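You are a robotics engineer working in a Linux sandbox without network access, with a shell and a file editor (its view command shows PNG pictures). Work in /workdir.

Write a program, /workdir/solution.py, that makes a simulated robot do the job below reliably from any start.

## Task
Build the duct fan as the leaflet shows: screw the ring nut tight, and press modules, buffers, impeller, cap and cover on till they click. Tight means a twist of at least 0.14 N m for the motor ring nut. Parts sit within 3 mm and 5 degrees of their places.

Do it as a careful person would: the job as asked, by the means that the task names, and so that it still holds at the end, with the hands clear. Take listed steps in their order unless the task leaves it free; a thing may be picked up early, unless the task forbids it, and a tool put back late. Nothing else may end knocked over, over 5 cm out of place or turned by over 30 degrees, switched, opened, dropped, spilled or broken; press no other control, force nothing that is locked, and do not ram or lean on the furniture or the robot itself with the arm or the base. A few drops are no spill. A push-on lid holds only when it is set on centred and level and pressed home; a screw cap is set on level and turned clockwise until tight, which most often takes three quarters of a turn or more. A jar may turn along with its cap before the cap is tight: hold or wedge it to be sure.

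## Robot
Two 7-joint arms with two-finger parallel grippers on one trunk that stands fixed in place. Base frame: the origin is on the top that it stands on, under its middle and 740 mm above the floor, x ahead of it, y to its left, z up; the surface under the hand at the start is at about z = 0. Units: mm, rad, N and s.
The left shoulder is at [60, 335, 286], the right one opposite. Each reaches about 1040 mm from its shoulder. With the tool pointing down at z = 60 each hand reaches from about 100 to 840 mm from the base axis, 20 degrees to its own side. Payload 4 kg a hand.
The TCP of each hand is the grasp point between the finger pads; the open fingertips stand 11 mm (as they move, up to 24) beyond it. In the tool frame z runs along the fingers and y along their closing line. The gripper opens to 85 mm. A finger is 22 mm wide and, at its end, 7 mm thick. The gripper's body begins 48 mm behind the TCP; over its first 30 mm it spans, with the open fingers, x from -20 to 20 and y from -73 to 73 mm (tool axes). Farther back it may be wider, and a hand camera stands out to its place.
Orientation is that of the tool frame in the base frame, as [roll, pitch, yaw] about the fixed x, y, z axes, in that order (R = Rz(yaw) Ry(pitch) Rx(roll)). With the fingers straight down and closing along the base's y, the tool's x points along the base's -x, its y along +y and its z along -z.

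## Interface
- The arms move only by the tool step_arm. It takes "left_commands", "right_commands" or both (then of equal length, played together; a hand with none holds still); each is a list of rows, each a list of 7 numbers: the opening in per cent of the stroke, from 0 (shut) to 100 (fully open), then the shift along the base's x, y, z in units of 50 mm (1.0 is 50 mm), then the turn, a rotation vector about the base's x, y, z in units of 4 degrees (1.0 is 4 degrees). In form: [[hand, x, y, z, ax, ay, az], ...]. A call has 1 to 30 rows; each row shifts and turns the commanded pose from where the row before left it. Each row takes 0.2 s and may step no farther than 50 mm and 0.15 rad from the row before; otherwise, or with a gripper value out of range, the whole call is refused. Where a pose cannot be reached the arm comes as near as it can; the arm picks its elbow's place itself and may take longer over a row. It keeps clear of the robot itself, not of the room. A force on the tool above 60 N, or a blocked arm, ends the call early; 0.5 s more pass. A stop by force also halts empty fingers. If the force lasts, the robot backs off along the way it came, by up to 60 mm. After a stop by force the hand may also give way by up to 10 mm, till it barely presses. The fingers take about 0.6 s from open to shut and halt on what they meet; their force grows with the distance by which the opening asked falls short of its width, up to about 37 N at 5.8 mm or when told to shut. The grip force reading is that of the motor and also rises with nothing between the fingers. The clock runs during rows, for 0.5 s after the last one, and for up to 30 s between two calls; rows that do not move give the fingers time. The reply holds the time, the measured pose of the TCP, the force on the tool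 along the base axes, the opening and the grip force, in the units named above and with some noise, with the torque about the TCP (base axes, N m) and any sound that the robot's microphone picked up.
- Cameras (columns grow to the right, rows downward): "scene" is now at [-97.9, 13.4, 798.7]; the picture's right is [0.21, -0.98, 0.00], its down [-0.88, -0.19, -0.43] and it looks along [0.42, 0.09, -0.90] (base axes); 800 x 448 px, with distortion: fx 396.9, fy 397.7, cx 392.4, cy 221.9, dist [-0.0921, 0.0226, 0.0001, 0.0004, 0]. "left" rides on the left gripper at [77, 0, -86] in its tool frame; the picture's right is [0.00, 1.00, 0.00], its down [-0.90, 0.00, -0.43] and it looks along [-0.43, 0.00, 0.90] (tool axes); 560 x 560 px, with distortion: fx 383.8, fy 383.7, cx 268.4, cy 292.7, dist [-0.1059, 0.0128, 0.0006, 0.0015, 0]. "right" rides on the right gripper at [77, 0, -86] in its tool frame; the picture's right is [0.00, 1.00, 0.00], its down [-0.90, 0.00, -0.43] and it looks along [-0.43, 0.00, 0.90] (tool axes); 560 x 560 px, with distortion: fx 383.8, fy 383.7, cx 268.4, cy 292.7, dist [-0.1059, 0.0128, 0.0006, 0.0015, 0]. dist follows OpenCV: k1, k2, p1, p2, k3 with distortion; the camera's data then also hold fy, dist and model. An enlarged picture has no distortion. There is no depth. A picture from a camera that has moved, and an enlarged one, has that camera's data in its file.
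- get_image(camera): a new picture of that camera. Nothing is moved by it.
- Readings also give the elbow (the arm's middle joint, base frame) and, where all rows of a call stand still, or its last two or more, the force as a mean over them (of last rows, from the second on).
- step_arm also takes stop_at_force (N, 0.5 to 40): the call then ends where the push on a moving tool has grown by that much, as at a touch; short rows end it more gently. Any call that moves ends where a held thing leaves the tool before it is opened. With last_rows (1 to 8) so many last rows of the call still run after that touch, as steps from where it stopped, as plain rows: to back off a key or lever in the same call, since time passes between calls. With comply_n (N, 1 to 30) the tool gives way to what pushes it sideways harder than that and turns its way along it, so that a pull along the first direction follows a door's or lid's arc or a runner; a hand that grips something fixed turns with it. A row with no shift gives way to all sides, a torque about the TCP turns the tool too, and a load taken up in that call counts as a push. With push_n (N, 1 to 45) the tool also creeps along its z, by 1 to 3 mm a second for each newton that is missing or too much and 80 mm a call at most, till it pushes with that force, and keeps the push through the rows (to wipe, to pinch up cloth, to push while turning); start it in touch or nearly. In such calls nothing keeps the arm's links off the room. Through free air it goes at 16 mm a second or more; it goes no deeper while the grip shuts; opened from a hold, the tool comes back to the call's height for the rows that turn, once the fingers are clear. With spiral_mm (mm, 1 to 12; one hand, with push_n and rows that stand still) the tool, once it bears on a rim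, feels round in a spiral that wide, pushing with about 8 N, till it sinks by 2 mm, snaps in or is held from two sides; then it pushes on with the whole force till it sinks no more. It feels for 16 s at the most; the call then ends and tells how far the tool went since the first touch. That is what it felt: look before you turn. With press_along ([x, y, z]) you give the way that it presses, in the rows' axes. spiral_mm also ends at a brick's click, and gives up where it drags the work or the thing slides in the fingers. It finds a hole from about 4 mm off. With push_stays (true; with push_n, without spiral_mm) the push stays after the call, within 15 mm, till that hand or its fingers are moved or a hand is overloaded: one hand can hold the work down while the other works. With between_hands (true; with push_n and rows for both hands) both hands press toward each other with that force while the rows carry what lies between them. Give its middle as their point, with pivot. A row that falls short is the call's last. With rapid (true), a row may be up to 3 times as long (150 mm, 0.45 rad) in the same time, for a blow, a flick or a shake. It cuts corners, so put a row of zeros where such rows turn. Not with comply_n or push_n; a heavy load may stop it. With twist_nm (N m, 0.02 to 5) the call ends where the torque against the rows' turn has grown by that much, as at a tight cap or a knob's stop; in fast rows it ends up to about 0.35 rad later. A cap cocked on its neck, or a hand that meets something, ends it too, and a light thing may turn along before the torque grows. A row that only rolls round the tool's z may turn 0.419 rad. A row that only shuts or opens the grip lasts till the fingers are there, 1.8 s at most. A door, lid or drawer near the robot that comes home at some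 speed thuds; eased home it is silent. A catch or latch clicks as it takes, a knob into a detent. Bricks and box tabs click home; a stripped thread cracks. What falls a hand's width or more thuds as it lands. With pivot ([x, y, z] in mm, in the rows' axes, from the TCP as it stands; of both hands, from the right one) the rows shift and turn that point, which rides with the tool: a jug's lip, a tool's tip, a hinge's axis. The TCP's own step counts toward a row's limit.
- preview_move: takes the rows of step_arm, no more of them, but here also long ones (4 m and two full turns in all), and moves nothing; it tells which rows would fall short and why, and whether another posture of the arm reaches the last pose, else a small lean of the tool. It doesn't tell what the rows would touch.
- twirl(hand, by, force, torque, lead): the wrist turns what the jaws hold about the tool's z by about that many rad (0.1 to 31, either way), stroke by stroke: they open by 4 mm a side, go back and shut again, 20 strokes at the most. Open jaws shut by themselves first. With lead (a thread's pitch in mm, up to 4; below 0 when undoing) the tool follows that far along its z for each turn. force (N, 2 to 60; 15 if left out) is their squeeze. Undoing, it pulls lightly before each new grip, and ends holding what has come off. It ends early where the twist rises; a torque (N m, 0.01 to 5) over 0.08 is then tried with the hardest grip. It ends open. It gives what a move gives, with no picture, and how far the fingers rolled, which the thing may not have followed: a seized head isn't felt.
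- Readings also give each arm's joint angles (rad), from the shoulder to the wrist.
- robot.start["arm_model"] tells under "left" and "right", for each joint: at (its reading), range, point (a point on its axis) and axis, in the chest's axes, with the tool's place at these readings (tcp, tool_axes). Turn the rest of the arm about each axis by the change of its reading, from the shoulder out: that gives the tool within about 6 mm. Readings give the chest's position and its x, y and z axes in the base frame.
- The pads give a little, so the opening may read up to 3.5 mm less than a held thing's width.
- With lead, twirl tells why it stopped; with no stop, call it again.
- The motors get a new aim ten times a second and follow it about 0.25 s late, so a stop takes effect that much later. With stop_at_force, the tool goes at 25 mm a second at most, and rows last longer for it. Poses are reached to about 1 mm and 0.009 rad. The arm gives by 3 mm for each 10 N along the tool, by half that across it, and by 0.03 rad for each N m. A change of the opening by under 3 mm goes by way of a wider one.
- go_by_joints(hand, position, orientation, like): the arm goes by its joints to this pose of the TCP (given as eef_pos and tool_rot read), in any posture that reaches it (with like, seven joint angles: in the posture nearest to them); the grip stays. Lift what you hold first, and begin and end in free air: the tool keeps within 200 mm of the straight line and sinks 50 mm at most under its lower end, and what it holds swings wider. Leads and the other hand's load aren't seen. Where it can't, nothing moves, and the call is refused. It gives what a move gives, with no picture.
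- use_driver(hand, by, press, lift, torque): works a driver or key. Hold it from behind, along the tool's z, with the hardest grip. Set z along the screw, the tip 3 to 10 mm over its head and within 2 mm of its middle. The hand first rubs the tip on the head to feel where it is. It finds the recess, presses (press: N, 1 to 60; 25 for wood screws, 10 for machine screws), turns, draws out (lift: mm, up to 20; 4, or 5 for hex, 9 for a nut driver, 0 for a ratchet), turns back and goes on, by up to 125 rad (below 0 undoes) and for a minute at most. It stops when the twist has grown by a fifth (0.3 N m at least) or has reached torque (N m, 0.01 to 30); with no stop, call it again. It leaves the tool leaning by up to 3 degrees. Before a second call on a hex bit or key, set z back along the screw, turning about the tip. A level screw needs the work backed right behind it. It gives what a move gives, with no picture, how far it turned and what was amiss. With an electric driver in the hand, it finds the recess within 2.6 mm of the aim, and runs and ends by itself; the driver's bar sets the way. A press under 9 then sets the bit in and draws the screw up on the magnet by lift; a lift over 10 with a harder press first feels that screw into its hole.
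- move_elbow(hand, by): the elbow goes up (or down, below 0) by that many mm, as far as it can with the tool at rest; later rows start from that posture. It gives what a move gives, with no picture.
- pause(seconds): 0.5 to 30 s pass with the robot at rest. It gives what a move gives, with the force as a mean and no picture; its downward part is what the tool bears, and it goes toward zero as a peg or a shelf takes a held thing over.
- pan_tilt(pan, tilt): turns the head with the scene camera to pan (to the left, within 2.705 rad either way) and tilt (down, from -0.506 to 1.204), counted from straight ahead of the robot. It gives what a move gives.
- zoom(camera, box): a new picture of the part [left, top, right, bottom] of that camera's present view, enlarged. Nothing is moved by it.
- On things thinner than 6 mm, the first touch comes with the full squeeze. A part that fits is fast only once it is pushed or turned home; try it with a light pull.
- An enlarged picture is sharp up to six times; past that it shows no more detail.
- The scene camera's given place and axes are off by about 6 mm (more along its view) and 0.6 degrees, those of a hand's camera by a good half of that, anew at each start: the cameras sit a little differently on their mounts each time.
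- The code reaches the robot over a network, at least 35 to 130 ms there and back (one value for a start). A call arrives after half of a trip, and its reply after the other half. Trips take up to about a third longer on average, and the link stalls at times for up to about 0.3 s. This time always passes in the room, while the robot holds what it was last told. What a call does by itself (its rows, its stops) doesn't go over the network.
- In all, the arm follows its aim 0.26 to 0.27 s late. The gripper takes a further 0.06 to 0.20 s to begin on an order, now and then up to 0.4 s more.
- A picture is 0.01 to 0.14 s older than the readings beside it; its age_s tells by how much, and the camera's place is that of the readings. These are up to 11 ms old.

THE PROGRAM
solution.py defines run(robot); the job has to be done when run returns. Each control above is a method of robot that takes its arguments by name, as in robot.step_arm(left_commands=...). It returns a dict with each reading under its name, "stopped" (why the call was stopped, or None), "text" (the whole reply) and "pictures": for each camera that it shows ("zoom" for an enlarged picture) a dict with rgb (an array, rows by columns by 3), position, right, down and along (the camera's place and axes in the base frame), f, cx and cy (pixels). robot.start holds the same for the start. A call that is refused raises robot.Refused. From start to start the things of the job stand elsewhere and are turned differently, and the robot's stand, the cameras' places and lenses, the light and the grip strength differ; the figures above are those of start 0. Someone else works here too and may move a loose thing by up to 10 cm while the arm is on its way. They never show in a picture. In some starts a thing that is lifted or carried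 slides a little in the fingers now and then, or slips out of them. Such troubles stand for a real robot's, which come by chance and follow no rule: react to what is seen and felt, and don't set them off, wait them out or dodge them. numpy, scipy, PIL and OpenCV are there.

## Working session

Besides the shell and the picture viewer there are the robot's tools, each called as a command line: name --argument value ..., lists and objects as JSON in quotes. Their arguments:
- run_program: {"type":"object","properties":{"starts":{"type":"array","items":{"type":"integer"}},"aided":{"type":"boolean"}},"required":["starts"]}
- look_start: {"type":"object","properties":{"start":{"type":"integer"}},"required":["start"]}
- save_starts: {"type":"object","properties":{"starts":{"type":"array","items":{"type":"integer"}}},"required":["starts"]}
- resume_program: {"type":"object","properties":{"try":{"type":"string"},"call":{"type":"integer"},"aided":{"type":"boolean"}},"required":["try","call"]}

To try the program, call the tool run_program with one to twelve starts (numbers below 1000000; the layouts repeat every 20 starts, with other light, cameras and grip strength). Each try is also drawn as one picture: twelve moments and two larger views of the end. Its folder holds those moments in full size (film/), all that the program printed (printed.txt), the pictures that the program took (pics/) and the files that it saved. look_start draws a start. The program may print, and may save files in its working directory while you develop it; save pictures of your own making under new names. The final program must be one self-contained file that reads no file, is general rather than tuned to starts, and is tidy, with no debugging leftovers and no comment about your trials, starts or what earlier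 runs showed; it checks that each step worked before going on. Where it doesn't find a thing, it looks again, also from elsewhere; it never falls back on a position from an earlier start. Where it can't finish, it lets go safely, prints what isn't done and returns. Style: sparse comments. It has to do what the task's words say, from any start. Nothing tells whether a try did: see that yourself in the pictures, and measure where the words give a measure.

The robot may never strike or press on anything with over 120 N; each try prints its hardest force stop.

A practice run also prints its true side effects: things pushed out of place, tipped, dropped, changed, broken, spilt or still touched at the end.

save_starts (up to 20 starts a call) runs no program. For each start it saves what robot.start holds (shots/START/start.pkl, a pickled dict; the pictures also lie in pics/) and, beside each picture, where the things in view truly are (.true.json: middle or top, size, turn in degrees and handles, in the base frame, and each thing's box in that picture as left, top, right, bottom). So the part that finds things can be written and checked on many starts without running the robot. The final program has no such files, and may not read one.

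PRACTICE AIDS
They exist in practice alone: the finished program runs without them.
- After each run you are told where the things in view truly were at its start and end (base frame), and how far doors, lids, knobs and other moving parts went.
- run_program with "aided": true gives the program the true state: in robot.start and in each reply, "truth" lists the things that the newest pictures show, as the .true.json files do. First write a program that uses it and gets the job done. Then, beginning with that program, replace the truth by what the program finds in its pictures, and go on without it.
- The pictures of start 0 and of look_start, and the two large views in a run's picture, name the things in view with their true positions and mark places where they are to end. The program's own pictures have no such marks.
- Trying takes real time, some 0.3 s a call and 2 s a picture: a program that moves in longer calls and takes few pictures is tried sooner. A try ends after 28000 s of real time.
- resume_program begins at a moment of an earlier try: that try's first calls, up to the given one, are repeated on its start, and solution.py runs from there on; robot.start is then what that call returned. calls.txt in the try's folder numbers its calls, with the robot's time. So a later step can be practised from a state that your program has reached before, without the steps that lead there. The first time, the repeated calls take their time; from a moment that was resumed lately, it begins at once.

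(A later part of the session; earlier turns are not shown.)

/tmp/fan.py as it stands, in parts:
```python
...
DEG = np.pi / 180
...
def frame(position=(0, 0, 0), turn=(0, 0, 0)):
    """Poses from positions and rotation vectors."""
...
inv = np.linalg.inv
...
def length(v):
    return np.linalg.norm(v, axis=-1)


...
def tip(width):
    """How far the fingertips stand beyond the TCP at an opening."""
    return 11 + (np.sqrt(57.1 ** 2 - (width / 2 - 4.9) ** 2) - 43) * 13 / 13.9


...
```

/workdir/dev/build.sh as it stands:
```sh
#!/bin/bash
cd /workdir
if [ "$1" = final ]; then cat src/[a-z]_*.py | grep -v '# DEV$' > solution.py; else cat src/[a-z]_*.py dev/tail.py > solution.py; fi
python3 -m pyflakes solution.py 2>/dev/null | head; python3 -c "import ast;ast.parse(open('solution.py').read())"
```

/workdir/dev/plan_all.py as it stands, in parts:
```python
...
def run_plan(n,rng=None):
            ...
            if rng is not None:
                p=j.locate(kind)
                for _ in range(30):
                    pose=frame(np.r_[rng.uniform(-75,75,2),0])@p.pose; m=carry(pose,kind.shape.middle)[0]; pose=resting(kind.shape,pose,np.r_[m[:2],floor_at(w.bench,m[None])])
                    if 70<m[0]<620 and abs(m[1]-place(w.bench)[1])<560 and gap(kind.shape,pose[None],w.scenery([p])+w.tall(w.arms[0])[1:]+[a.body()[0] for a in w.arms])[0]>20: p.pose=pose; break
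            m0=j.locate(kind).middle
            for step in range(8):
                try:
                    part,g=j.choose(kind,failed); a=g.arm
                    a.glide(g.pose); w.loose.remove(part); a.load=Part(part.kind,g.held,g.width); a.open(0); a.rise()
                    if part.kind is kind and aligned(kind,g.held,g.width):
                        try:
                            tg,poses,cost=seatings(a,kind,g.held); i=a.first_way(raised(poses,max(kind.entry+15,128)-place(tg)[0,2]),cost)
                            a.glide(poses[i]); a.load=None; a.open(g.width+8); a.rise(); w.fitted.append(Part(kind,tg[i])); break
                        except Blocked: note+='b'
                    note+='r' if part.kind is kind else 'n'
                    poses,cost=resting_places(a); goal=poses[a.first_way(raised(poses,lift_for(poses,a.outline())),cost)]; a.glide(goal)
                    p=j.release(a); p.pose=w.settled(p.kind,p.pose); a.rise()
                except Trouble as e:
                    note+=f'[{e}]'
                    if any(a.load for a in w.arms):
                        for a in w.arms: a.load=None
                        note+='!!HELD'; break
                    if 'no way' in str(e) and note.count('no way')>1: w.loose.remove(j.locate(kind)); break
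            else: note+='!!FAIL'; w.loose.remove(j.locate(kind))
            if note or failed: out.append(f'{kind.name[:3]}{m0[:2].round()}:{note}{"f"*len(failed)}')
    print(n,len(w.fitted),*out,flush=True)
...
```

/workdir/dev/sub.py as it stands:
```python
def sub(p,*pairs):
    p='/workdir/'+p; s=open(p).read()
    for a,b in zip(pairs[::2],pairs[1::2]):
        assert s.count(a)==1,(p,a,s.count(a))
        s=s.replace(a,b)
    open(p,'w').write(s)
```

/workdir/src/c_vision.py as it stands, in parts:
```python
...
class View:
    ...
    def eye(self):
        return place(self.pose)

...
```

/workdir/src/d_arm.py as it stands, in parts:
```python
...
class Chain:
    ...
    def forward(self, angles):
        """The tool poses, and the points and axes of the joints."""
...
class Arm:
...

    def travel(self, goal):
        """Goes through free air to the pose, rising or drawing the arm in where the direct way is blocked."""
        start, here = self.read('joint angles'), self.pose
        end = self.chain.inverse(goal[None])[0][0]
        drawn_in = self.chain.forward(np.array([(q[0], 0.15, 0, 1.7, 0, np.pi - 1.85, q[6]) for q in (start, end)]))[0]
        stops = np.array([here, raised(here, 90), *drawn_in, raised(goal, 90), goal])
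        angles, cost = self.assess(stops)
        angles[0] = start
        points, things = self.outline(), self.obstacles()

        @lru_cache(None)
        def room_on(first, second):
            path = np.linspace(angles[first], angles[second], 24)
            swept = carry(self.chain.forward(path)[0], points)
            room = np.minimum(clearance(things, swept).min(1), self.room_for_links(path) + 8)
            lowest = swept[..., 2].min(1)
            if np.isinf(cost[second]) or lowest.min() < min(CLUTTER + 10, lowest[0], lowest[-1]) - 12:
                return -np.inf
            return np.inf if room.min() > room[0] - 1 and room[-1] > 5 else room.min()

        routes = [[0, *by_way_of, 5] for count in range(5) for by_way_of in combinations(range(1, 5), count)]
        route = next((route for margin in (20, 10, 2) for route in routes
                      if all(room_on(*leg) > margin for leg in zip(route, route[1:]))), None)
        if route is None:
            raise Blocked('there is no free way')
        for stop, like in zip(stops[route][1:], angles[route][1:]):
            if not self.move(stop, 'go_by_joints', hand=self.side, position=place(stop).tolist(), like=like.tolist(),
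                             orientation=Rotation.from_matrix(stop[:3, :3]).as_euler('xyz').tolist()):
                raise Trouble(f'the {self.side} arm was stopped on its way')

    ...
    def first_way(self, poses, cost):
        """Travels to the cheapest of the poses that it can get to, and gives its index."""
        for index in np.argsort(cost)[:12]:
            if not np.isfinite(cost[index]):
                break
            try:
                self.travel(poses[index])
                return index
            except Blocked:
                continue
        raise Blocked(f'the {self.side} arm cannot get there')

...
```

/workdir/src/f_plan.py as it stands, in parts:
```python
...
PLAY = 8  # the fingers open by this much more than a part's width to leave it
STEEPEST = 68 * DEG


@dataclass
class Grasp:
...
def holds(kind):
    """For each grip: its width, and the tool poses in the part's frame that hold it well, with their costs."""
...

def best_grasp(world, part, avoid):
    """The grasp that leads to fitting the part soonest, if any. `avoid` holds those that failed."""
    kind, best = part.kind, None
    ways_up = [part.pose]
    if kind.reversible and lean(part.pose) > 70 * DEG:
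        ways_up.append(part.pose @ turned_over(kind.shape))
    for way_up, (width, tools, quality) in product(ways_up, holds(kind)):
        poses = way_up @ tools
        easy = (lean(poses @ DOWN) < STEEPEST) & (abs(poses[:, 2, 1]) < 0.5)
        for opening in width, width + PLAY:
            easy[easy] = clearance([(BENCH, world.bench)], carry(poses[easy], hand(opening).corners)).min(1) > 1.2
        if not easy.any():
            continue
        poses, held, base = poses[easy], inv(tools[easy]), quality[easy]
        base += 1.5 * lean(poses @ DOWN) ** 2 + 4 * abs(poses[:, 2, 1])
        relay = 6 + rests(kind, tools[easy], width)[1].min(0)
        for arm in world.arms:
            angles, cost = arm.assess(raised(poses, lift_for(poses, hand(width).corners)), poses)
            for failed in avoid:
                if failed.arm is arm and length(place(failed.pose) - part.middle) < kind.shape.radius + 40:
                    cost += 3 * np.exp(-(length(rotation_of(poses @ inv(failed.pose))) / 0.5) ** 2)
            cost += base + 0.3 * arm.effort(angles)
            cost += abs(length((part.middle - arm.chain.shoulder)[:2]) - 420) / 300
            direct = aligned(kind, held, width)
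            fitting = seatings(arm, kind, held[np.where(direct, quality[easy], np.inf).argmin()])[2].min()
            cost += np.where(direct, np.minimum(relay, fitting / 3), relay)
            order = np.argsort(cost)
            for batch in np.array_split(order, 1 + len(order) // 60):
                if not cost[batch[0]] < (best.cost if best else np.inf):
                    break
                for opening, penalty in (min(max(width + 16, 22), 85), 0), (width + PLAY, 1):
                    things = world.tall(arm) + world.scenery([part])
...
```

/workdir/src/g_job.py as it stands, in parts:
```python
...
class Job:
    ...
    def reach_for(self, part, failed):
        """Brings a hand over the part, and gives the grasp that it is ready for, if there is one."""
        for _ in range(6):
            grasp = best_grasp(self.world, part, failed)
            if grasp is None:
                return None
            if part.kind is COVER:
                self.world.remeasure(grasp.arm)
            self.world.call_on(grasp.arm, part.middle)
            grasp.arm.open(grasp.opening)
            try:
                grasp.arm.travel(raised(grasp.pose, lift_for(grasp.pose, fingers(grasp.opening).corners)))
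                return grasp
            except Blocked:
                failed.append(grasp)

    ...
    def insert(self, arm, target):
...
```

```bash
cd /workdir && export OMP_NUM_THREADS=1 && cat > /tmp/e4.py <<'EOF'
import sys
sys.path.insert(0,'dev')
from sub import sub
sub('src/d_arm.py',
'''        drawn_in = self.chain.forward(np.array([(q[0], 0.15, 0, 1.7, 0, np.pi - 1.85, q[6]) for q in (start, end)]))[0]
''', '''        between = start + np.outer([0, 0.2, 0.8, 1], end - start)
        drawn_in = self.chain.forward(np.array([(q[0], 0.15, 0, 1.7, 0, np.pi - 1.85, q[6]) for q in between]))[0]
''',
"routes = [[0, *by_way_of, 5] for count in range(5) for by_way_of in combinations(range(1, 5), count)]",
"routes = [[0, *by_way_of, 7] for count in range(5) for by_way_of in combinations(range(1, 7), count)]")
sub('src/f_plan.py',
'''STEEPEST = 68 * DEG
''', '''STEEPEST = 68 * DEG
SQUARE = np.eye(4)[None]
SKEWED = frame(turn=np.array([12 * X, -12 * X, 22 * X, -22 * X, 12 * Z, -12 * Z]) * DEG)
''',
'''def best_grasp(world, part, avoid):
    """The grasp that leads to fitting the part soonest, if any. `avoid` holds those that failed."""
''', '''def best_grasp(world, part, avoid, skews):
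    """The grasp that leads to fitting the part soonest, if any. `avoid` holds those that failed.

    The fingers come down with one of the `skews`, and square the part up as they close.
    """
''',
'''    for way_up, (width, tools, quality) in product(ways_up, holds(kind)):
        poses = way_up @ tools
''', '''    for skew, way_up, (width, tools, quality) in product(skews, ways_up, holds(kind)):
        pads = frame((tip(width) - 5) * Z)
        poses = way_up @ tools @ pads @ skew @ inv(pads)
''')
sub('src/g_job.py',
'''            grasp = best_grasp(self.world, part, failed)
''', '''            grasp = best_grasp(self.world, part, failed, SQUARE) or best_grasp(self.world, part, failed, SKEWED)
''')
EOF
python3 /tmp/e4.py; sed -i 's/best_grasp(w,part,\[\])/best_grasp(w,part,[],SQUARE)/' /tmp/t1.py
sed -i "s/part,g=j.choose(kind,failed); a=g.arm/part,g=j.choose(kind,failed); a=g.arm; note+='s'*int(length(rotation_of(inv(part.pose)@g.pose@g.held)) % np.pi>0.1 and length(rotation_of(inv(part.pose)@g.pose@g.held))<1)/" dev/plan_all.py
(timeout 570 python3 dev/plan_all.py 1 0 1 2 3 4 5 6 7 8 9 > /tmp/p1.txt 2>&1 &); timeout 200 python3 dev/plan_all.py 0 12 13;  timeout 370 python3 dev/plan_all.py 1 10 11 12 13 14 15 16 17 18 19 > /tmp/p2.txt 2>&1; cat /tmp/p1.txt /tmp/p2.txt
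```

```text
12 11 hum[ 239. -411.]:r[the left arm cannot get there]!!HELD tim[ 365. -275.]:[the left arm cannot get there][the left arm cannot get there][the left arm cannot get there][the left arm cannot get there][the left arm cannot get there][the left arm cannot get there][the left arm cannot get there][the left arm cannot get there]!!FAIL rub[ 252. -342.]:r
13 13 hum[204.  -8.]:s tim[ 262. -342.]:r
0 13 tim[ 241. -262.]:r sha[147. 340.]:r
1 13 tim[ 225. -186.]:r rub[ 247. -249.]:r
2 13
3 13 tim[108.  65.]:r rub[ 218. -240.]:rf
4 13
5 13 rub[ 114. -262.]:r
6 13 rub[ 169. -382.]:r rub[ 174. -511.]:r
7 7 ter[ 197. -424.]:nr[the left arm cannot get there][the left arm cannot get there][the left arm cannot get there][the left arm cannot get there][the left arm cannot get there][the left arm cannot get there]!!FAILffffff hum[514. 141.]:[the left arm cannot get there][the left arm cannot get there][the left arm cannot get there][the left arm cannot get there][the left arm cannot get there][the left arm cannot get there][the left arm cannot get there][the left arm cannot get there]!!FAILf tim[ 344. -191.]:[the left arm cannot get there][the left arm cannot get there][the left arm cannot get there][the left arm cannot get there][the left arm cannot get there][the left arm cannot get there][the left arm cannot get there][the left arm cannot get there]!!FAIL rub[ 329. -127.]:[the left arm cannot get there][the left arm cannot get there][the left arm cannot get there][the left arm cannot get there][the left arm cannot get there][the left arm cannot get there][the left arm cannot get there][the left arm cannot get there]!!FAIL rub[ 394. -103.]:[the left arm cannot get there][the left arm cannot get there][the left arm cannot get there][the left arm cannot get there][the left arm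 cannot get there][the left arm cannot get there][the left arm cannot get there][the left arm cannot get there]!!FAIL rub[ 376. -241.]:[the left arm cannot get there][the left arm cannot get there][the left arm cannot get there][the left arm cannot get there][the left arm cannot get there][the left arm cannot get there][the left arm cannot get there][the left arm cannot get there]!!FAIL cov[231. 454.]:r
8 13 hum[ 240. -237.]:r rub[128. -92.]:r cov[179. 471.]:r
9 13
10 13 rin[ 240. -411.]:r hum[471. -24.]:r
11 13 tim[ 101. -171.]:r cov[215. 443.]:r
12 13 rub[ 250. -343.]:r
13 13 ter[ 619. -267.]:r tim[ 261. -320.]:r rub[ 233. -387.]:r
14 13 rub[ 147. -296.]:r
15 12 mot[ 98. -63.]:f tim[ 214. -426.]:r
16 13
17 13
18 13 rub[ 136. -307.]:rr rub[ 199. -417.]:r
19 13 hum[ 371. -379.]:r
```

```bash
cd /workdir && export OMP_NUM_THREADS=1 && cat > /tmp/e5.py <<'EOF'
import sys
sys.path.insert(0,'dev')
from sub import sub
sub('src/d_arm.py',
"    def travel(self, goal):\n", "    def travel(self, goal, least_room=2):\n",
"for margin in (20, 10, 2) for route", "for margin in (20, 10, least_room) for route",
'''        for index in np.argsort(cost)[:12]:
            if not np.isfinite(cost[index]):
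                break
            try:
                self.travel(poses[index])
''', '''        best = [index for index in np.argsort(cost)[:12] if np.isfinite(cost[index])]
        for least_room, index in product((2, -4, -10), best):
            try:
                self.travel(poses[index], least_room)
''')
sub('src/f_plan.py',
'''            cost += abs(length((part.middle - arm.chain.shoulder)[:2]) - 420) / 300
''', '''            reach = length((part.middle - arm.chain.shoulder)[:2])
            cost += abs(reach - 420) / 300 + max(reach - 700, 0) / 25
''')
EOF
python3 /tmp/e5.py; sed -i "s/note+=f'\[{e}\]'/note+=f'[{str(e)[:18]}]'/" dev/plan_all.py
(timeout 570 python3 dev/plan_all.py 2 0 1 2 3 4 5 6 7 8 9 10 11 > /tmp/p1.txt 2>&1 &); timeout 200 python3 dev/plan_all.py 0 12; timeout 200 python3 dev/plan_all.py 1 7;  timeout 370 python3 dev/plan_all.py 2 12 13 14 15 16 17 18 19 > /tmp/p2.txt 2>&1; cat /tmp/p1.txt /tmp/p2.txt
```

```text
12 13 hum[ 239. -411.]:r rub[ 252. -342.]:r
7 13 ter[ 197. -424.]:nrrffffff cov[231. 454.]:r
0 13 rin[ 194. -196.]:r hum[115.  14.]:r sha[201. 298.]:r
1 13 tim[ 134. -245.]:r rub[ 150. -289.]:rr
2 13
3 13
4 13
5 13 cov[246. 371.]:r
6 13 rub[ 265. -381.]:r
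7 13 ter[ 173. -425.]:nsrrffffff
8 13 rub[221. -96.]:r
9 13 mot[ 245. -408.]:r
12 13 hum[ 253. -403.]:r
13 13 ter[ 619. -261.]:r
14 13 rub[ 140. -307.]:r
15 12 rub[ 218. -422.]:r
16 13 rub[ 252. -344.]:r
17 13 rub[ 244. -330.]:r cov[255. 415.]:r
18 13 rub[ 162. -290.]:r rub[ 183. -431.]:r
19 13 hum[ 443. -485.]:r tim[ 292. -361.]:r
```

```bash
cd /workdir && sed -i 's/^DROP = .*/DROP = 0.0/' dev/tail.py; dev/build.sh
```

```text
(no output)
```

run_program --starts '[60,64,69,70,71,72,73,76,77,41,42]' --aided true

```text
start 60: the program did not end by itself; ended at 1057 s after 484 calls; force stops 0; side effects: vent front is still touched; picture: runs/034_start60/film.png
truly, at the start (base frame, mm): fan motor middle [369.0, -73.0, 49.0], turned -131.0 degrees; air guide ring middle [498.0, 235.0, 28.0], turned -80.0 degrees; motor ring nut middle [183.0, -204.0, 13.0], turned 102.0 degrees; timer module middle [187.0, -307.0, 18.0], turned 124.0 degrees; humidity module middle [181.0, 34.0, 16.0], turned 62.0 degrees; terminal block middle [452.0, -298.0, 21.0], turned -56.0 degrees; rubber buffer middle [218.0, -105.0, 17.0], turned -13.0 degrees; rubber buffer middle [457.0, 13.0, 17.0], turned -8.0 degrees; rubber buffer middle [312.0, -80.0, 17.0], turned 173.0 degrees; rubber buffer middle [394.0, -292.0, 17.0], turned 81.0 degrees; fan impeller middle [310.0, -177.0, 21.0], turned 61.0 degrees; shaft cap middle [208.0, 272.0, 17.0], turned 57.0 degrees; fan grille cover middle [241.0, 451.0, 45.0], turned -117.0 degrees; fan housing middle [325.0, 125.0, 44.0], turned -90.0 degrees; duct fan work board middle [375.0, 125.0, 34.0], turned -90.0 degrees; duct fan leaflet middle [670.0, 125.0, 133.0], turned -90.0 degrees
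truly, at the end (base frame, mm): fan motor middle [324.0, 124.0, 72.0], turned -131.0 degrees; air guide ring middle [324.0, 124.0, 87.0], turned -79.0 degrees; humidity module middle [324.0, 57.0, 80.0], turned 90.0 degrees; terminal block middle [391.0, 124.0, 80.0], turned 91.0 degrees; rubber buffer middle [258.0, 190.0, 76.0], turned -40.0 degrees; rubber buffer middle [258.0, 58.0, 76.0], turned 172.0 degrees; rubber buffer middle [390.0, 58.0, 76.0], turned -173.0 degrees; fan impeller middle [324.0, 124.0, 92.0], turned 135.0 degrees; shaft cap middle [324.0, 124.0, 112.0], turned 27.0 degrees; fan grille cover middle [240.0, 452.0, 151.0], turned -117.0 degrees; fan housing middle [324.0, 124.0, 44.0], turned -90.0 degrees; duct fan work board middle [375.0, 125.0, 34.0], turned -90.0 degrees

start 64: the program ran to its end; ended at 921 s after 431 calls; force stops 0; side effects: none; picture: runs/034_start64/film.png
truly, at the start (base frame, mm): fan motor middle [244.0, -267.0, 49.0], turned -28.0 degrees; air guide ring middle [374.0, 260.0, 28.0], turned 1.0 degrees; motor ring nut middle [395.0, -275.0, 16.0], turned -106.0 degrees; timer module middle [118.0, -5.0, 12.0], turned 69.0 degrees; humidity module middle [123.0, -120.0, 12.0], turned -121.0 degrees; terminal block middle [452.0, 105.0, 21.0], turned -67.0 degrees; rubber buffer middle [495.0, -260.0, 17.0], turned -94.0 degrees; rubber buffer middle [340.0, -198.0, 17.0], turned 62.0 degrees; rubber buffer middle [527.0, -316.0, 17.0], turned -23.0 degrees; rubber buffer middle [491.0, -370.0, 17.0], turned 130.0 degrees; fan impeller middle [406.0, -92.0, 21.0], turned 55.0 degrees; shaft cap middle [521.0, -30.0, 17.0], turned 130.0 degrees; fan grille cover middle [308.0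, 473.0, 45.0], turned -134.0 degrees; duct fan leaflet middle [674.0, 68.0, 133.0], turned -91.0 degrees; fan housing middle [325.0, 75.0, 44.0], turned -90.0 degrees; duct fan work board middle [375.0, 75.0, 34.0], turned -90.0 degrees
truly, at the end (base frame, mm): air guide ring middle [324.0, 75.0, 87.0], turned 1.0 degrees; motor ring nut middle [324.0, 76.0, 72.0], turned -165.0 degrees; timer module middle [324.0, 143.0, 80.0], turned 90.0 degrees; humidity module middle [324.0, 9.0, 80.0], turned -89.0 degrees; terminal block middle [391.0, 76.0, 80.0], turned -90.0 degrees; rubber buffer middle [258.0, 142.0, 76.0], turned -69.0 degrees; rubber buffer middle [258.0, 10.0, 76.0], turned 65.0 degrees; rubber buffer middle [390.0, 142.0, 76.0], turned 95.0 degrees; fan impeller middle [324.0, 76.0, 92.0], turned 90.0 degrees; shaft cap middle [324.0, 76.0, 112.0], turned 175.0 degrees; fan grille cover middle [324.0, 76.0, 104.0], turned 90.0 degrees
The fan is built.
calls 431 pics 93 cpu 109

start 69: the program ran to its end; ended at 938 s after 445 calls; force stops 0; side effects: none; picture: runs/034_start69/film.png
truly, at the start (base frame, mm): fan motor middle [277.0, -421.0, 49.0], turned -71.0 degrees; air guide ring middle [490.0, 268.0, 28.0], turned 127.0 degrees; motor ring nut middle [460.0, -421.0, 16.0], turned -169.0 degrees; timer module middle [388.0, -98.0, 21.0], turned 54.0 degrees; humidity module middle [450.0, -275.0, 21.0], turned -143.0 degrees; terminal block middle [205.0, -173.0, 21.0], turned -9.0 degrees; rubber buffer middle [325.0, -233.0, 17.0], turned -44.0 degrees; rubber buffer middle [570.0, -271.0, 8.0], turned 134.0 degrees; rubber buffer middle [450.0, -35.0, 17.0], turned 165.0 degrees; rubber buffer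 middle [454.0, -77.0, 17.0], turned -74.0 degrees; fan impeller middle [251.0, -301.0, 21.0], turned 179.0 degrees; shaft cap middle [517.0, -28.0, 17.0], turned -109.0 degrees; fan grille cover middle [278.0, 316.0, 45.0], turned 76.0 degrees; fan housing middle [325.0, 25.0, 44.0], turned -90.0 degrees; duct fan leaflet middle [679.0, 23.0, 133.0], turned -90.0 degrees; duct fan work board middle [375.0, 25.0, 34.0], turned -90.0 degrees
truly, at the end (base frame, mm): air guide ring middle [326.0, 25.0, 87.0], turned 50.0 degrees; motor ring nut middle [326.0, 25.0, 72.0], turned 109.0 degrees; timer module middle [326.0, 92.0, 80.0], turned 90.0 degrees; humidity module middle [326.0, -42.0, 80.0], turned -90.0 degrees; terminal block middle [393.0, 25.0, 80.0], turned 90.0 degrees; rubber buffer middle [392.0, 91.0, 76.0], turned -115.0 degrees; rubber buffer middle [392.0, -41.0, 76.0], turned -106.0 degrees; rubber buffer middle [260.0, -41.0, 76.0], turned -156.0 degrees; rubber buffer middle [260.0, 91.0, 76.0], turned -95.0 degrees; fan impeller middle [325.0, 26.0, 92.0], turned -107.0 degrees; shaft cap middle [325.0, 26.0, 112.0], turned -80.0 degrees; fan grille cover middle [326.0, 25.0, 104.0], turned 0.0 degrees
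The fan is built.
calls 445 pics 95 cpu 112

start 70: the program ran to its end; ended at 1031 s after 478 calls; force stops 0; side effects: none; picture: runs/034_start70/film.png
truly, at the start (base frame, mm): fan motor middle [173.0, -126.0, 44.0], turned -165.0 degrees; air guide ring middle [427.0, 198.0, 28.0], turned 98.0 degrees; motor ring nut middle [208.0, -411.0, 15.0], turned 1.0 degrees; timer module middle [312.0, -273.0, 21.0], turned 17.0 degrees; humidity module middle [467.0, 11.0, 21.0], turned 12.0 degrees; terminal block middle [509.0, -372.0, 21.0], turned 107.0 degrees; rubber buffer middle [323.0, -203.0, 17.0], turned 105.0 degrees; rubber buffer middle [291.0, -350.0, 17.0], turned 165.0 degrees; rubber buffer middle [405.0, -402.0, 17.0], turned -70.0 degrees; rubber buffer middle [202.0, -357.0, 17.0], turned 179.0 degrees; fan impeller middle [569.0, -271.0, 19.0], turned -142.0 degrees; shaft cap middle [523.0, 64.0, 17.0], turned 156.0 degrees; fan grille cover middle [285.0, 412.0, 45.0], turned 145.0 degrees; fan housing middle [325.0, 25.0, 44.0], turned -90.0 degrees; duct fan leaflet middle [681.0, 53.0, 133.0], turned -90.0 degrees; duct fan work board middle [375.0, 25.0, 34.0], turned -90.0 degrees
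truly, at the end (base frame, mm): air guide ring middle [324.0, 26.0, 87.0], turned 54.0 degrees; motor ring nut middle [324.0, 26.0, 72.0], turned 80.0 degrees; timer module middle [324.0, 93.0, 80.0], turned 90.0 degrees; humidity module middle [324.0, -41.0, 80.0], turned -90.0 degrees; terminal block middle [391.0, 26.0, 80.0], turned 90.0 degrees; rubber buffer middle [390.0, 92.0, 76.0], turned 105.0 degrees; rubber buffer middle [258.0, 92.0, 76.0], turned -100.0 degrees; rubber buffer middle [258.0, -40.0, 76.0], turned -16.0 degrees; fan impeller middle [324.0, 26.0, 92.0], turned -135.0 degrees; shaft cap middle [324.0, 26.0, 112.0], turned 126.0 degrees; fan grille cover middle [324.0, 26.0, 104.0], turned 90.0 degrees
The fan is built.
calls 478 pics 99 cpu 122

start 71: the program did not end by itself; ended at 896 s after 435 calls; force stops 0; side effects: vent front is still touched; picture: runs/034_start71/film.png
truly, at the start (base frame, mm): fan motor middle [501.0, 65.0, 49.0], turned -46.0 degrees; air guide ring middle [472.0, 206.0, 28.0], turned 29.0 degrees; motor ring nut middle [147.0, 90.0, 7.0], turned -165.0 degrees; timer module middle [125.0, -203.0, 12.0], turned 147.0 degrees; humidity module middle [539.0, -142.0, 21.0], turned 38.0 degrees; terminal block middle [347.0, -411.0, 21.0], turned -3.0 degrees; rubber buffer middle [364.0, -132.0, 17.0], turned -142.0 degrees; rubber buffer middle [253.0, -422.0, 17.0], turned 103.0 degrees; rubber buffer middle [481.0, -78.0, 17.0], turned -79.0 degrees; rubber buffer middle [183.0, -360.0, 8.0], turned 41.0 degrees; fan impeller middle [222.0, -139.0, 21.0], turned -63.0 degrees; shaft cap middle [433.0, 308.0, 17.0], turned -54.0 degrees; fan grille cover middle [261.0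, 399.0, 45.0], turned -118.0 degrees; fan housing middle [325.0, 25.0, 44.0], turned -90.0 degrees; duct fan work board middle [375.0, 25.0, 34.0], turned -90.0 degrees; duct fan leaflet middle [677.0, 35.0, 133.0], turned -91.0 degrees
truly, at the end (base frame, mm): fan motor middle [324.0, 24.0, 72.0], turned -46.0 degrees; air guide ring middle [325.0, 24.0, 87.0], turned 16.0 degrees; motor ring nut middle [325.0, 24.0, 72.0], turned 76.0 degrees; timer module middle [325.0, 91.0, 80.0], turned 90.0 degrees; humidity module middle [325.0, -43.0, 80.0], turned 90.0 degrees; terminal block middle [392.0, 24.0, 80.0], turned 90.0 degrees; rubber buffer middle [259.0, -42.0, 76.0], turned -143.0 degrees; rubber buffer middle [391.0, 90.0, 76.0], turned -53.0 degrees; rubber buffer middle [259.0, 90.0, 76.0], turned -77.0 degrees; rubber buffer middle [391.0, -42.0, 76.0], turned 130.0 degrees; fan impeller middle [324.0, 24.0, 92.0], turned -48.0 degrees; shaft cap middle [324.0, 24.0, 112.0], turned -69.0 degrees; fan grille cover middle [260.0, 397.0, 149.0], turned -118.0 degrees; fan housing middle [325.0, 24.0, 44.0], turned -90.0 degrees; duct fan work board middle [375.0, 25.0, 34.0], turned -90.0 degrees

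start 72: the program ran to its end; ended at 917 s after 458 calls; force stops 0; side effects: none; picture: runs/034_start72/film.png
truly, at the start (base frame, mm): fan motor middle [429.0, -393.0, 49.0], turned -148.0 degrees; air guide ring middle [485.0, 88.0, 28.0], turned 11.0 degrees; motor ring nut middle [350.0, -358.0, 16.0], turned 84.0 degrees; timer module middle [365.0, -275.0, 21.0], turned -116.0 degrees; humidity module middle [239.0, -411.0, 21.0], turned 120.0 degrees; terminal block middle [442.0, -329.0, 21.0], turned 78.0 degrees; rubber buffer middle [374.0, -92.0, 17.0], turned -109.0 degrees; rubber buffer middle [252.0, -342.0, 17.0], turned 96.0 degrees; rubber buffer middle [452.0, -47.0, 17.0], turned -93.0 degrees; rubber buffer middle [296.0, -258.0, 17.0], turned -115.0 degrees; fan impeller middle [204.0, -184.0, 21.0], turned 162.0 degrees; shaft cap middle [493.0, 214.0, 17.0], turned -5.0 degrees; fan grille cover middle [315.0, 442.0, 45.0], turned -123.0 degrees; fan housing middle [325.0, 25.0, 44.0], turned -90.0 degrees; duct fan leaflet middle [671.0, 37.0, 133.0], turned -91.0 degrees; duct fan work board middle [375.0, 25.0, 34.0], turned -90.0 degrees
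truly, at the end (base frame, mm): air guide ring middle [324.0, 24.0, 87.0], turned 10.0 degrees; motor ring nut middle [324.0, 24.0, 72.0], turned 89.0 degrees; timer module middle [324.0, 91.0, 80.0], turned -91.0 degrees; humidity module middle [324.0, -43.0, 80.0], turned 90.0 degrees; terminal block middle [391.0, 24.0, 80.0], turned 90.0 degrees; rubber buffer middle [258.0, 90.0, 76.0], turned -66.0 degrees; rubber buffer middle [258.0, -42.0, 76.0], turned -48.0 degrees; rubber buffer middle [390.0, 90.0, 76.0], turned 152.0 degrees; fan impeller middle [324.0, 24.0, 92.0], turned -151.0 degrees; shaft cap middle [324.0, 24.0, 112.0], turned -65.0 degrees; fan grille cover middle [324.0, 24.0, 104.0], turned 180.0 degrees
The fan is built.
calls 458 pics 98 cpu 111

start 73: the program ran to its end; ended at 1320 s after 630 calls; force stops 0; side effects: none; picture: runs/034_start73/film.png
truly, at the start (base frame, mm): fan motor middle [172.0, -255.0, 44.0], turned 77.0 degrees; air guide ring middle [475.0, 195.0, 28.0], turned -90.0 degrees; motor ring nut middle [452.0, 103.0, 16.0], turned -177.0 degrees; timer module middle [262.0, -342.0, 21.0], turned 143.0 degrees; humidity module middle [204.0, -8.0, 21.0], turned 23.0 degrees; terminal block middle [547.0, -306.0, 21.0], turned 144.0 degrees; rubber buffer middle [476.0, -132.0, 17.0], turned -145.0 degrees; rubber buffer middle [424.0, -95.0, 17.0], turned 74.0 degrees; rubber buffer middle [199.0, -336.0, 17.0], turned -45.0 degrees; rubber buffer middle [353.0, -361.0, 17.0], turned 162.0 degrees; fan impeller middle [443.0, -404.0, 21.0], turned 88.0 degrees; shaft cap middle [239.0, 148.0, 17.0], turned -63.0 degrees; fan grille cover middle [324.0, 409.0, 45.0], turned 69.0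 degrees; fan housing middle [325.0, 25.0, 44.0], turned -90.0 degrees; duct fan leaflet middle [673.0, 4.0, 133.0], turned -91.0 degrees; duct fan work board middle [375.0, 25.0, 34.0], turned -90.0 degrees
truly, at the end (base frame, mm): air guide ring middle [324.0, 24.0, 87.0], turned -89.0 degrees; motor ring nut middle [324.0, 26.0, 72.0], turned 52.0 degrees; timer module middle [324.0, 93.0, 80.0], turned 90.0 degrees; humidity module middle [324.0, -41.0, 80.0], turned 90.0 degrees; terminal block middle [391.0, 26.0, 80.0], turned -90.0 degrees; rubber buffer middle [258.0, 92.0, 76.0], turned -177.0 degrees; rubber buffer middle [390.0, -40.0, 76.0], turned 100.0 degrees; rubber buffer middle [258.0, -40.0, 76.0], turned -31.0 degrees; fan impeller middle [324.0, 25.0, 92.0], turned -149.0 degrees; fan grille cover middle [324.0, 26.0, 104.0], turned 0.0 degrees
The fan is built.
calls 630 pics 115 cpu 199

start 76: the program ran to its end; ended at 986 s after 480 calls; force stops 0; side effects: none; picture: runs/034_start76/film.png
truly, at the start (base frame, mm): fan motor middle [506.0, -47.0, 49.0], turned -134.0 degrees; air guide ring middle [505.0, 278.0, 28.0], turned -87.0 degrees; motor ring nut middle [490.0, -340.0, 16.0], turned 49.0 degrees; timer module middle [328.0, -169.0, 21.0], turned 125.0 degrees; humidity module middle [566.0, -360.0, 17.0], turned -124.0 degrees; terminal block middle [482.0, -421.0, 21.0], turned 84.0 degrees; rubber buffer middle [241.0, -249.0, 17.0], turned 136.0 degrees; rubber buffer middle [250.0, -411.0, 17.0], turned 17.0 degrees; rubber buffer middle [374.0, -365.0, 17.0], turned 6.0 degrees; rubber buffer middle [427.0, -405.0, 17.0], turned 35.0 degrees; fan impeller middle [465.0, -198.0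, 21.0], turned -115.0 degrees; shaft cap middle [303.0, 186.0, 17.0], turned 19.0 degrees; fan grille cover middle [326.0, 434.0, 45.0], turned 165.0 degrees; fan housing middle [325.0, 25.0, 44.0], turned -90.0 degrees; duct fan work board middle [375.0, 25.0, 34.0], turned -90.0 degrees; duct fan leaflet middle [670.0, 25.0, 133.0], turned -90.0 degrees
truly, at the end (base frame, mm): fan motor middle [325.0, 25.0, 72.0], turned -133.0 degrees; air guide ring middle [324.0, 24.0, 87.0], turned -162.0 degrees; motor ring nut middle [325.0, 24.0, 72.0], turned -18.0 degrees; timer module middle [325.0, 91.0, 80.0], turned 90.0 degrees; humidity module middle [325.0, -43.0, 80.0], turned -90.0 degrees; terminal block middle [392.0, 25.0, 80.0], turned 90.0 degrees; fan impeller middle [325.0, 25.0, 92.0], turned -109.0 degrees; shaft cap middle [325.0, 25.0, 112.0], turned 19.0 degrees; fan grille cover middle [325.0, 24.0, 104.0], turned 90.0 degrees
The fan is built.
calls 480 pics 99 cpu 123

start 77: the program ran to its end; ended at 973 s after 468 calls; force stops 0; side effects: none; picture: runs/034_start77/film.png
truly, at the start (base frame, mm): fan motor middle [518.0, 139.0, 49.0], turned -7.0 degrees; air guide ring middle [461.0, 341.0, 28.0], turned 158.0 degrees; motor ring nut middle [223.0, -219.0, 16.0], turned -32.0 degrees; timer module middle [475.0, -217.0, 21.0], turned 126.0 degrees; humidity module middle [473.0, -393.0, 21.0], turned 97.0 degrees; terminal block middle [144.0, -43.0, 12.0], turned 26.0 degrees; rubber buffer middle [311.0, -347.0, 17.0], turned 82.0 degrees; rubber buffer middle [375.0, -367.0, 17.0], turned 94.0 degrees; rubber buffer middle [383.0, -206.0, 17.0], turned -95.0 degrees; rubber buffer middle [501.0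, -72.0, 17.0], turned 138.0 degrees; fan impeller middle [485.0, 41.0, 21.0], turned 97.0 degrees; shaft cap middle [384.0, 156.0, 17.0], turned -153.0 degrees; fan grille cover middle [263.0, 348.0, 45.0], turned 165.0 degrees; fan housing middle [325.0, 25.0, 44.0], turned -90.0 degrees; duct fan work board middle [375.0, 25.0, 34.0], turned -90.0 degrees; duct fan leaflet middle [670.0, 25.0, 133.0], turned -90.0 degrees
truly, at the end (base frame, mm): fan motor middle [325.0, 26.0, 72.0], turned -22.0 degrees; air guide ring middle [324.0, 26.0, 87.0], turned 144.0 degrees; motor ring nut middle [325.0, 26.0, 72.0], turned -118.0 degrees; timer module middle [324.0, 93.0, 80.0], turned 90.0 degrees; humidity module middle [325.0, -41.0, 80.0], turned 90.0 degrees; terminal block middle [392.0, 26.0, 80.0], turned 90.0 degrees; rubber buffer middle [259.0, -40.0, 76.0], turned -51.0 degrees; rubber buffer middle [391.0, -40.0, 76.0], turned -103.0 degrees; fan impeller middle [325.0, 26.0, 92.0], turned 67.0 degrees; shaft cap middle [325.0, 26.0, 112.0], turned -153.0 degrees; fan grille cover middle [325.0, 26.0, 104.0], turned 90.0 degrees
The fan is built.
calls 468 pics 98 cpu 113

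start 41: the program ran to its end; ended at 1205 s after 565 calls; force stops 0; side effects: none; picture: runs/034_start41/film.png
truly, at the start (base frame, mm): fan motor middle [521.0, 110.0, 49.0], turned -58.0 degrees; air guide ring middle [491.0, -9.0, 28.0], turned -91.0 degrees; motor ring nut middle [260.0, -140.0, 16.0], turned -90.0 degrees; timer module middle [174.0, -234.0, 9.0], turned -3.0 degrees; humidity module middle [427.0, -303.0, 21.0], turned 135.0 degrees; terminal block middle [388.0, -396.0, 21.0], turned -179.0 degrees; rubber buffer middle [267.0, -200.0, 17.0], turned -168.0 degrees; rubber buffer middle [177.0, -300.0, 8.0], turned 68.0 degrees; rubber buffer middle [566.0, -375.0, 8.0], turned 66.0 degrees; fan impeller middle [483.0, -209.0, 21.0], turned -63.0 degrees; shaft cap middle [412.0, -124.0, 17.0], turned 174.0 degrees; fan grille cover middle [412.0, 367.0, 45.0], turned 170.0 degrees; fan housing middle [325.0, 25.0, 44.0], turned -90.0 degrees; duct fan work board middle [375.0, 25.0, 34.0], turned -90.0 degrees; duct fan leaflet middle [680.0, 52.0, 133.0], turned -91.0 degrees
truly, at the end (base frame, mm): fan motor middle [325.0, 25.0, 72.0], turned -25.0 degrees; air guide ring middle [491.0, -9.0, 28.0], turned -91.0 degrees; motor ring nut middle [325.0, 25.0, 72.0], turned 170.0 degrees; timer module middle [750.0, 486.0, 12.0], turned 162.0 degrees; humidity module middle [325.0, -42.0, 80.0], turned 90.0 degrees; terminal block middle [392.0, 25.0, 80.0], turned -90.0 degrees; rubber buffer middle [267.0, -200.0, 17.0], turned -168.0 degrees; rubber buffer middle [98.0, 11.0, 8.0], turned 47.0 degrees; rubber buffer middle [177.0, -300.0, 8.0], turned 68.0 degrees; rubber buffer middle [566.0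, -375.0, 8.0], turned 66.0 degrees; fan impeller middle [483.0, -209.0, 21.0], turned -63.0 degrees; shaft cap middle [412.0, -124.0, 17.0], turned 174.0 degrees; fan grille cover middle [412.0, 367.0, 45.0], turned 170.0 degrees
Stopped: the timer module is not found.
Not fitted: timer module, rubber buffer, impeller, shaft cap, air guide ring, cover
calls 565 pics 49 cpu 179

start 42: the program ran to its end; ended at 896 s after 427 calls; force stops 0; side effects: none; picture: runs/034_start42/film.png
truly, at the start (base frame, mm): fan motor middle [171.0, -111.0, 44.0], turned -107.0 degrees; air guide ring middle [475.0, 195.0, 28.0], turned -90.0 degrees; motor ring nut middle [274.0, -179.0, 16.0], turned -77.0 degrees; timer module middle [381.0, -432.0, 19.0], turned -166.0 degrees; humidity module middle [213.0, -193.0, 21.0], turned -90.0 degrees; terminal block middle [443.0, -363.0, 21.0], turned 1.0 degrees; rubber buffer middle [244.0, -286.0, 17.0], turned -17.0 degrees; rubber buffer middle [525.0, -292.0, 17.0], turned -106.0 degrees; rubber buffer middle [183.0, -266.0, 8.0], turned -23.0 degrees; rubber buffer middle [320.0, -92.0, 17.0], turned 67.0 degrees; fan impeller middle [397.0, -197.0, 21.0], turned 95.0 degrees; shaft cap middle [443.0, 93.0, 17.0], turned -98.0 degrees; fan grille cover middle [413.0, 373.0, 45.0], turned -84.0 degrees; fan housing middle [325.0, 25.0, 44.0], turned -90.0 degrees; duct fan work board middle [375.0, 25.0, 34.0], turned -90.0 degrees; duct fan leaflet middle [670.0, 25.0, 133.0], turned -90.0 degrees
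truly, at the end (base frame, mm): fan motor middle [325.0, 25.0, 72.0], turned -33.0 degrees; air guide ring middle [325.0, 25.0, 87.0], turned -89.0 degrees; motor ring nut middle [324.0, 25.0, 72.0], turned -134.0 degrees; timer module middle [324.0, 92.0, 80.0], turned -89.0 degrees; humidity module middle [325.0, -42.0, 80.0], turned -90.0 degrees; terminal block middle [391.0, 26.0, 80.0], turned 90.0 degrees; rubber buffer middle [391.0, -40.0, 76.0], turned -92.0 degrees; rubber buffer middle [258.0, 91.0, 76.0], turned -137.0 degrees; rubber buffer middle [259.0, -41.0, 76.0], turned 22.0 degrees; rubber buffer middle [390.0, 92.0, 76.0], turned 24.0 degrees; fan impeller middle [325.0, 25.0, 92.0], turned 157.0 degrees; shaft cap middle [325.0, 25.0, 112.0], turned -113.0 degrees; fan grille cover middle [324.0, 25.0, 104.0], turned -90.0 degrees
The fan is built.
calls 427 pics 90 cpu 120
```

```bash
cd /workdir; for s in 60 71; do tail -4 runs/034_start$s/log.txt | cut -c1-200; tail -3 runs/034_start$s/printed.txt; done; for s in 73 41; do echo == $s; grep -E 'PRINT|leant|REFUSED|housing False|SURVEY|TAKE|on housing' runs/034_start$s/log.txt | cut -c1-170; done; for s in 60 64 69 70 71 72 76 77 42; do grep -E 'PRINT T|leant|REFUSED|housing False' runs/034_start$s/log.txt | cut -c1-150 | sed "s/^/$s /"; done
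```

```text
[ 482 t=1054.9 cpu=  119] = taken sup 0.57 ev 38 d096_take_cover
[ 483 t=1056.6 cpu=  119]     step_arm left {'rows': '5 open 0 d [  0.     0.   106.19] r [0. 0. 0.]'} -> pos [247.1 456.  196.9] F [-0.8  0.3 -1.3] Tz -0.05 open 42.0 q3/7 0.021 0.016  
[ 483 t=1056.6 cpu=  119] MEASURE_LOAD 
[ 484 t=1056.6 cpu=  119]     zoom {'camera': 'left', 'box': [0, 0, 560, 560]}
[ 433 t= 893.7 cpu=  104] = taken sup 0.74 ev 58 d093_take_cover
[ 434 t= 895.4 cpu=  104]     step_arm left {'rows': '5 open 0 d [  0.    0.  105.4] r [ 0. -0.  0.]'} -> pos [267.2 399.6 196.9] F [-0.4  0.7 -2. ] Tz 0.03 open 41.3 q3/7 0.017 0.016  
[ 434 t= 895.4 cpu=  104] MEASURE_LOAD 
[ 435 t= 895.4 cpu=  104]     zoom {'camera': 'left', 'box': [0, 0, 560, 560]}
== 73
[  42 t= 103.7 cpu=   20] SURVEY ['motor', 'ring nut', 'terminal block', 'humidity module', 'timer module', 'rubber buffer', 'impeller', 'shaft cap', 'air guide ring', 'c
[  59 t= 143.2 cpu=   38] TAKE motor left cost 7.6 width 6 opening 22 tool lean 9 held lean 24 [25.22  0.   69.8 ]
[  81 t= 189.9 cpu=   44] TAKE motor left cost 1.0 width 6 opening 22 tool lean 0 held lean 0 [ 0.   -0.   75.16]
[ 108 t= 234.3 cpu=   49] TAKE ring nut left cost 2.2 width 54.5 opening 70.5 tool lean 0 held lean 0 [ 6.   -0.   22.43]
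[ 138 t= 386.7 cpu=   54] TAKE terminal block right cost 0.6 width 18 opening 34 tool lean 0 held lean 0 [ 0.    0.   34.05]
[ 165 t= 457.6 cpu=   72] TAKE humidity module left cost 5.6 width 18 opening 34 tool lean 12 held lean 0 [ 6.    0.   38.05]
[ 171 t= 467.6 cpu=   72] PRINT Trying again: the part is not between the fingers.
[ 184 t= 489.1 cpu=   83] SURVEY ['humidity module']
[ 208 t= 542.2 cpu=   97] TAKE humidity module left cost 16.6 width 32 opening 48 tool lean 0 held lean 90 [-17.    -0.    23.17]
[ 235 t= 611.3 cpu=  110] TAKE humidity module right cost 10.6 width 32 opening 48 tool lean 45 held lean 45 [-7.78 -0.   32.95]
[ 244 t= 632.6 cpu=  112] PRINT Trying again: the part is not between the fingers.
[ 258 t= 657.4 cpu=  122] SURVEY ['humidity module']
[ 275 t= 684.9 cpu=  127] TAKE humidity module right cost 0.5 width 18 opening 34 tool lean 0 held lean 0 [ 0.   -0.   34.05]
[ 305 t= 736.8 cpu=  131] TAKE timer module left cost 8.1 width 18 opening 34 tool lean 24 held lean 24 [-6.1   0.   32.75]
[ 328 t= 787.4 cpu=  135] TAKE timer module left cost 1.2 width 18 opening 34 tool lean 0 held lean 0 [ 0.    0.   34.05]
[ 356 t= 835.7 cpu=  140] TAKE rubber buffer right cost 0.3 width 18 opening 34 tool lean 0 held lean 0 [ 0.    0.   31.05]
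[ 384 t= 890.4 cpu=  148] TAKE rubber buffer right cost 0.9 width 18 opening 34 tool lean 0 held lean 0 [ 6.   -0.   31.05]
[ 412 t= 937.2 cpu=  154] TAKE rubber buffer left cost 1.1 width 18 opening 34 tool lean 0 held lean 0 [ 0.   -0.   31.05]
[ 420 t= 950.2 cpu=  155] PRINT Trying again: the part is not between the fingers.
[ 428 t= 964.2 cpu=  156] SURVEY ['rubber buffer']
[ 449 t= 999.8 cpu=  161] TAKE rubber buffer left cost 2.7 width 18 opening 34 tool lean 0 held lean 0 [ 6.   -0.   29.05]
[ 482 t=1058.8 cpu=  171] TAKE rubber buffer right cost 3.3 width 18 opening 34 tool lean 0 held lean 0 [ 0.    0.   31.05]
[ 508 t=1108.1 cpu=  176] TAKE impeller right cost 0.4 width 39.5 opening 55.5 tool lean 0 held lean 0 [ 0.    0.   37.35]
[ 537 t=1164.8 cpu=  181] TAKE shaft cap right cost 1.5 width 24 opening 40 tool lean 0 held lean 0 [-6.    0.   27.77]
[ 564 t=1208.1 cpu=  186] TAKE air guide ring left cost 0.4 width 3.5 opening 22 tool lean 0 held lean 0 [  0.   -48.8   52.11]
[ 576 t=1224.2 cpu=  188] = housing False left sup 0.31 ev 2 d104_housing [323.79  25.72   0.09] [-0.01 -0.01  0.01] [[324.0, 26.0, 44.0]]
[ 594 t=1257.0 cpu=  192] TAKE cover left cost 3.9 width 44 opening 60 tool lean 0 held lean 0 [ 0.    0.   81.74]
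[ 600 t=1266.0 cpu=  192] PRINT Trying again: the part is not between the fingers.
[ 612 t=1287.3 cpu=  195] TAKE cover left cost 3.7 width 44 opening 60 tool lean 0 held lean 0 [ 0.   -0.   81.74]
[ 630 t=1320.2 cpu=  199] PRINT The fan is built.
== 41
[  45 t= 107.4 cpu=   21] SURVEY ['motor', 'ring nut', 'terminal block', 'humidity module', 'timer module', 'rubber buffer', 'impeller', 'shaft cap', 'air guide ring', 'c
[  66 t= 143.3 cpu=   34] TAKE motor left cost 0.4 width 6 opening 22 tool lean 0 held lean 0 [ 0.   -0.   75.16]
[  72 t= 151.9 cpu=   34] PRINT Trying again: the part is not between the fingers.
[  88 t= 184.2 cpu=   41] TAKE motor left cost 11.2 width 6 opening 22 tool lean 30 held lean 60 [53.69  0.   44.16]
[  94 t= 194.4 cpu=   41] PRINT Trying again: the fingers did not close on the motor.
[ 107 t= 218.9 cpu=   48] SURVEY ['motor']
[ 130 t= 268.1 cpu=   67] TAKE motor left cost 19.1 width 44 opening 52 tool lean 15 held lean 75 [-19.11   0.    18.47]
[ 157 t= 332.9 cpu=   77] TAKE motor left cost 9.6 width 44 opening 60 tool lean 45 held lean 45 [18.38  0.   32.12]
[ 159 t= 336.9 cpu=   77] PRINT Trying again: the motor is no longer where it was.
[ 166 t= 346.4 cpu=   79] SURVEY ['motor']
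[ 188 t= 390.8 cpu=   96] TAKE motor left cost 11.1 width 44 opening 60 tool lean 30 held lean 60 [-22.52   0.    26.74]
[ 209 t= 444.3 cpu=  103] TAKE motor left cost 0.7 width 6 opening 22 tool lean 0 held lean 0 [ 0.   -0.   75.16]
[ 237 t= 498.5 cpu=  108] TAKE ring nut left cost 0.9 width 54.5 opening 70.5 tool lean 0 held lean 0 [ 0.    0.   24.43]
[ 267 t= 654.5 cpu=  112] TAKE terminal block right cost 1.5 width 18 opening 34 tool lean 0 held lean 0 [ 0.   -0.   34.05]
[ 292 t= 693.8 cpu=  117] TAKE humidity module right cost 0.6 width 18 opening 34 tool lean 0 held lean 0 [ 0.   -0.   34.05]
[ 325 t= 762.4 cpu=  128] TAKE timer module left cost 16.7 width 48 opening 64 tool lean 0 held lean 90 [-11.     0.    17.11]
[ 352 t= 826.1 cpu=  139] TAKE timer module left cost 10.6 width 48 opening 64 tool lean 45 held lean 45 [-7.78 -0.   30.89]
[ 360 t= 838.4 cpu=  141]    REFUSED go_by_joints {'hand': 'left', 'position': '[498. 551. 143.]'} go_by_joints was refused: it found no way there; nothing moved
[ 361 t= 844.5 cpu=  141] PRINT Trying again: the part is not between the fingers.
[ 368 t= 854.1 cpu=  144] SURVEY ['timer module']
[ 418 t= 945.5 cpu=  152] SURVEY ['timer module']
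[ 465 t=1024.3 cpu=  161] SURVEY ['timer module']
[ 514 t=1112.0 cpu=  170] SURVEY ['timer module']
[ 564 t=1201.6 cpu=  179] PRINT Stopped: the timer module is not found.
[ 565 t=1204.5 cpu=  179] PRINT Not fitted: timer module, rubber buffer, impeller, shaft cap, air guide ring, cover
60 [ 458 t=1002.7 cpu=  114] = housing False left sup 0.28 ev -3 d091_housing [326.96 124.89  -0.44] [ 0.01 -0.05  0.13] [[326.0, 125.0, 44.0]]
60 [ 465 t=1023.7 cpu=  115] = housing False left sup 0.36 ev 13 d092_housing [324.54 124.64   0.04] [ 0.02 -0.04  0.09] [[324.0, 124.0, 44.0]]
64 [ 431 t= 920.5 cpu=  109] PRINT The fan is built.
69 [ 445 t= 938.3 cpu=  112] PRINT The fan is built.
70 [ 219 t= 550.9 cpu=   65] PRINT Trying again: the rubber buffer is no longer where it was.
70 [ 478 t=1030.5 cpu=  122] PRINT The fan is built.
72 [ 458 t= 917.0 cpu=  110] PRINT The fan is built.
76 [ 171 t= 423.9 cpu=   53] PRINT Trying again: the timer module is no longer where it was.
76 [ 480 t= 985.7 cpu=  123] PRINT The fan is built.
77 [ 187 t= 465.9 cpu=   51] PRINT Trying again: the part is not between the fingers.
77 [ 382 t= 817.8 cpu=   93] = housing False left sup 0.28 ev -4 d079_housing [324.35  26.04   0.24] [-0.   -0.01  0.15] [[325.0, 26.0, 44.0]]
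77 [ 388 t= 828.6 cpu=   93] = housing False left sup 0.35 ev 14 d080_housing [324.26  26.13   0.29] [-0.   -0.01  0.15] [[325.0, 26.0, 44.0]]
77 [ 468 t= 973.0 cpu=  113] PRINT The fan is built.
42 [ 427 t= 895.8 cpu=  120] PRINT The fan is built.
```

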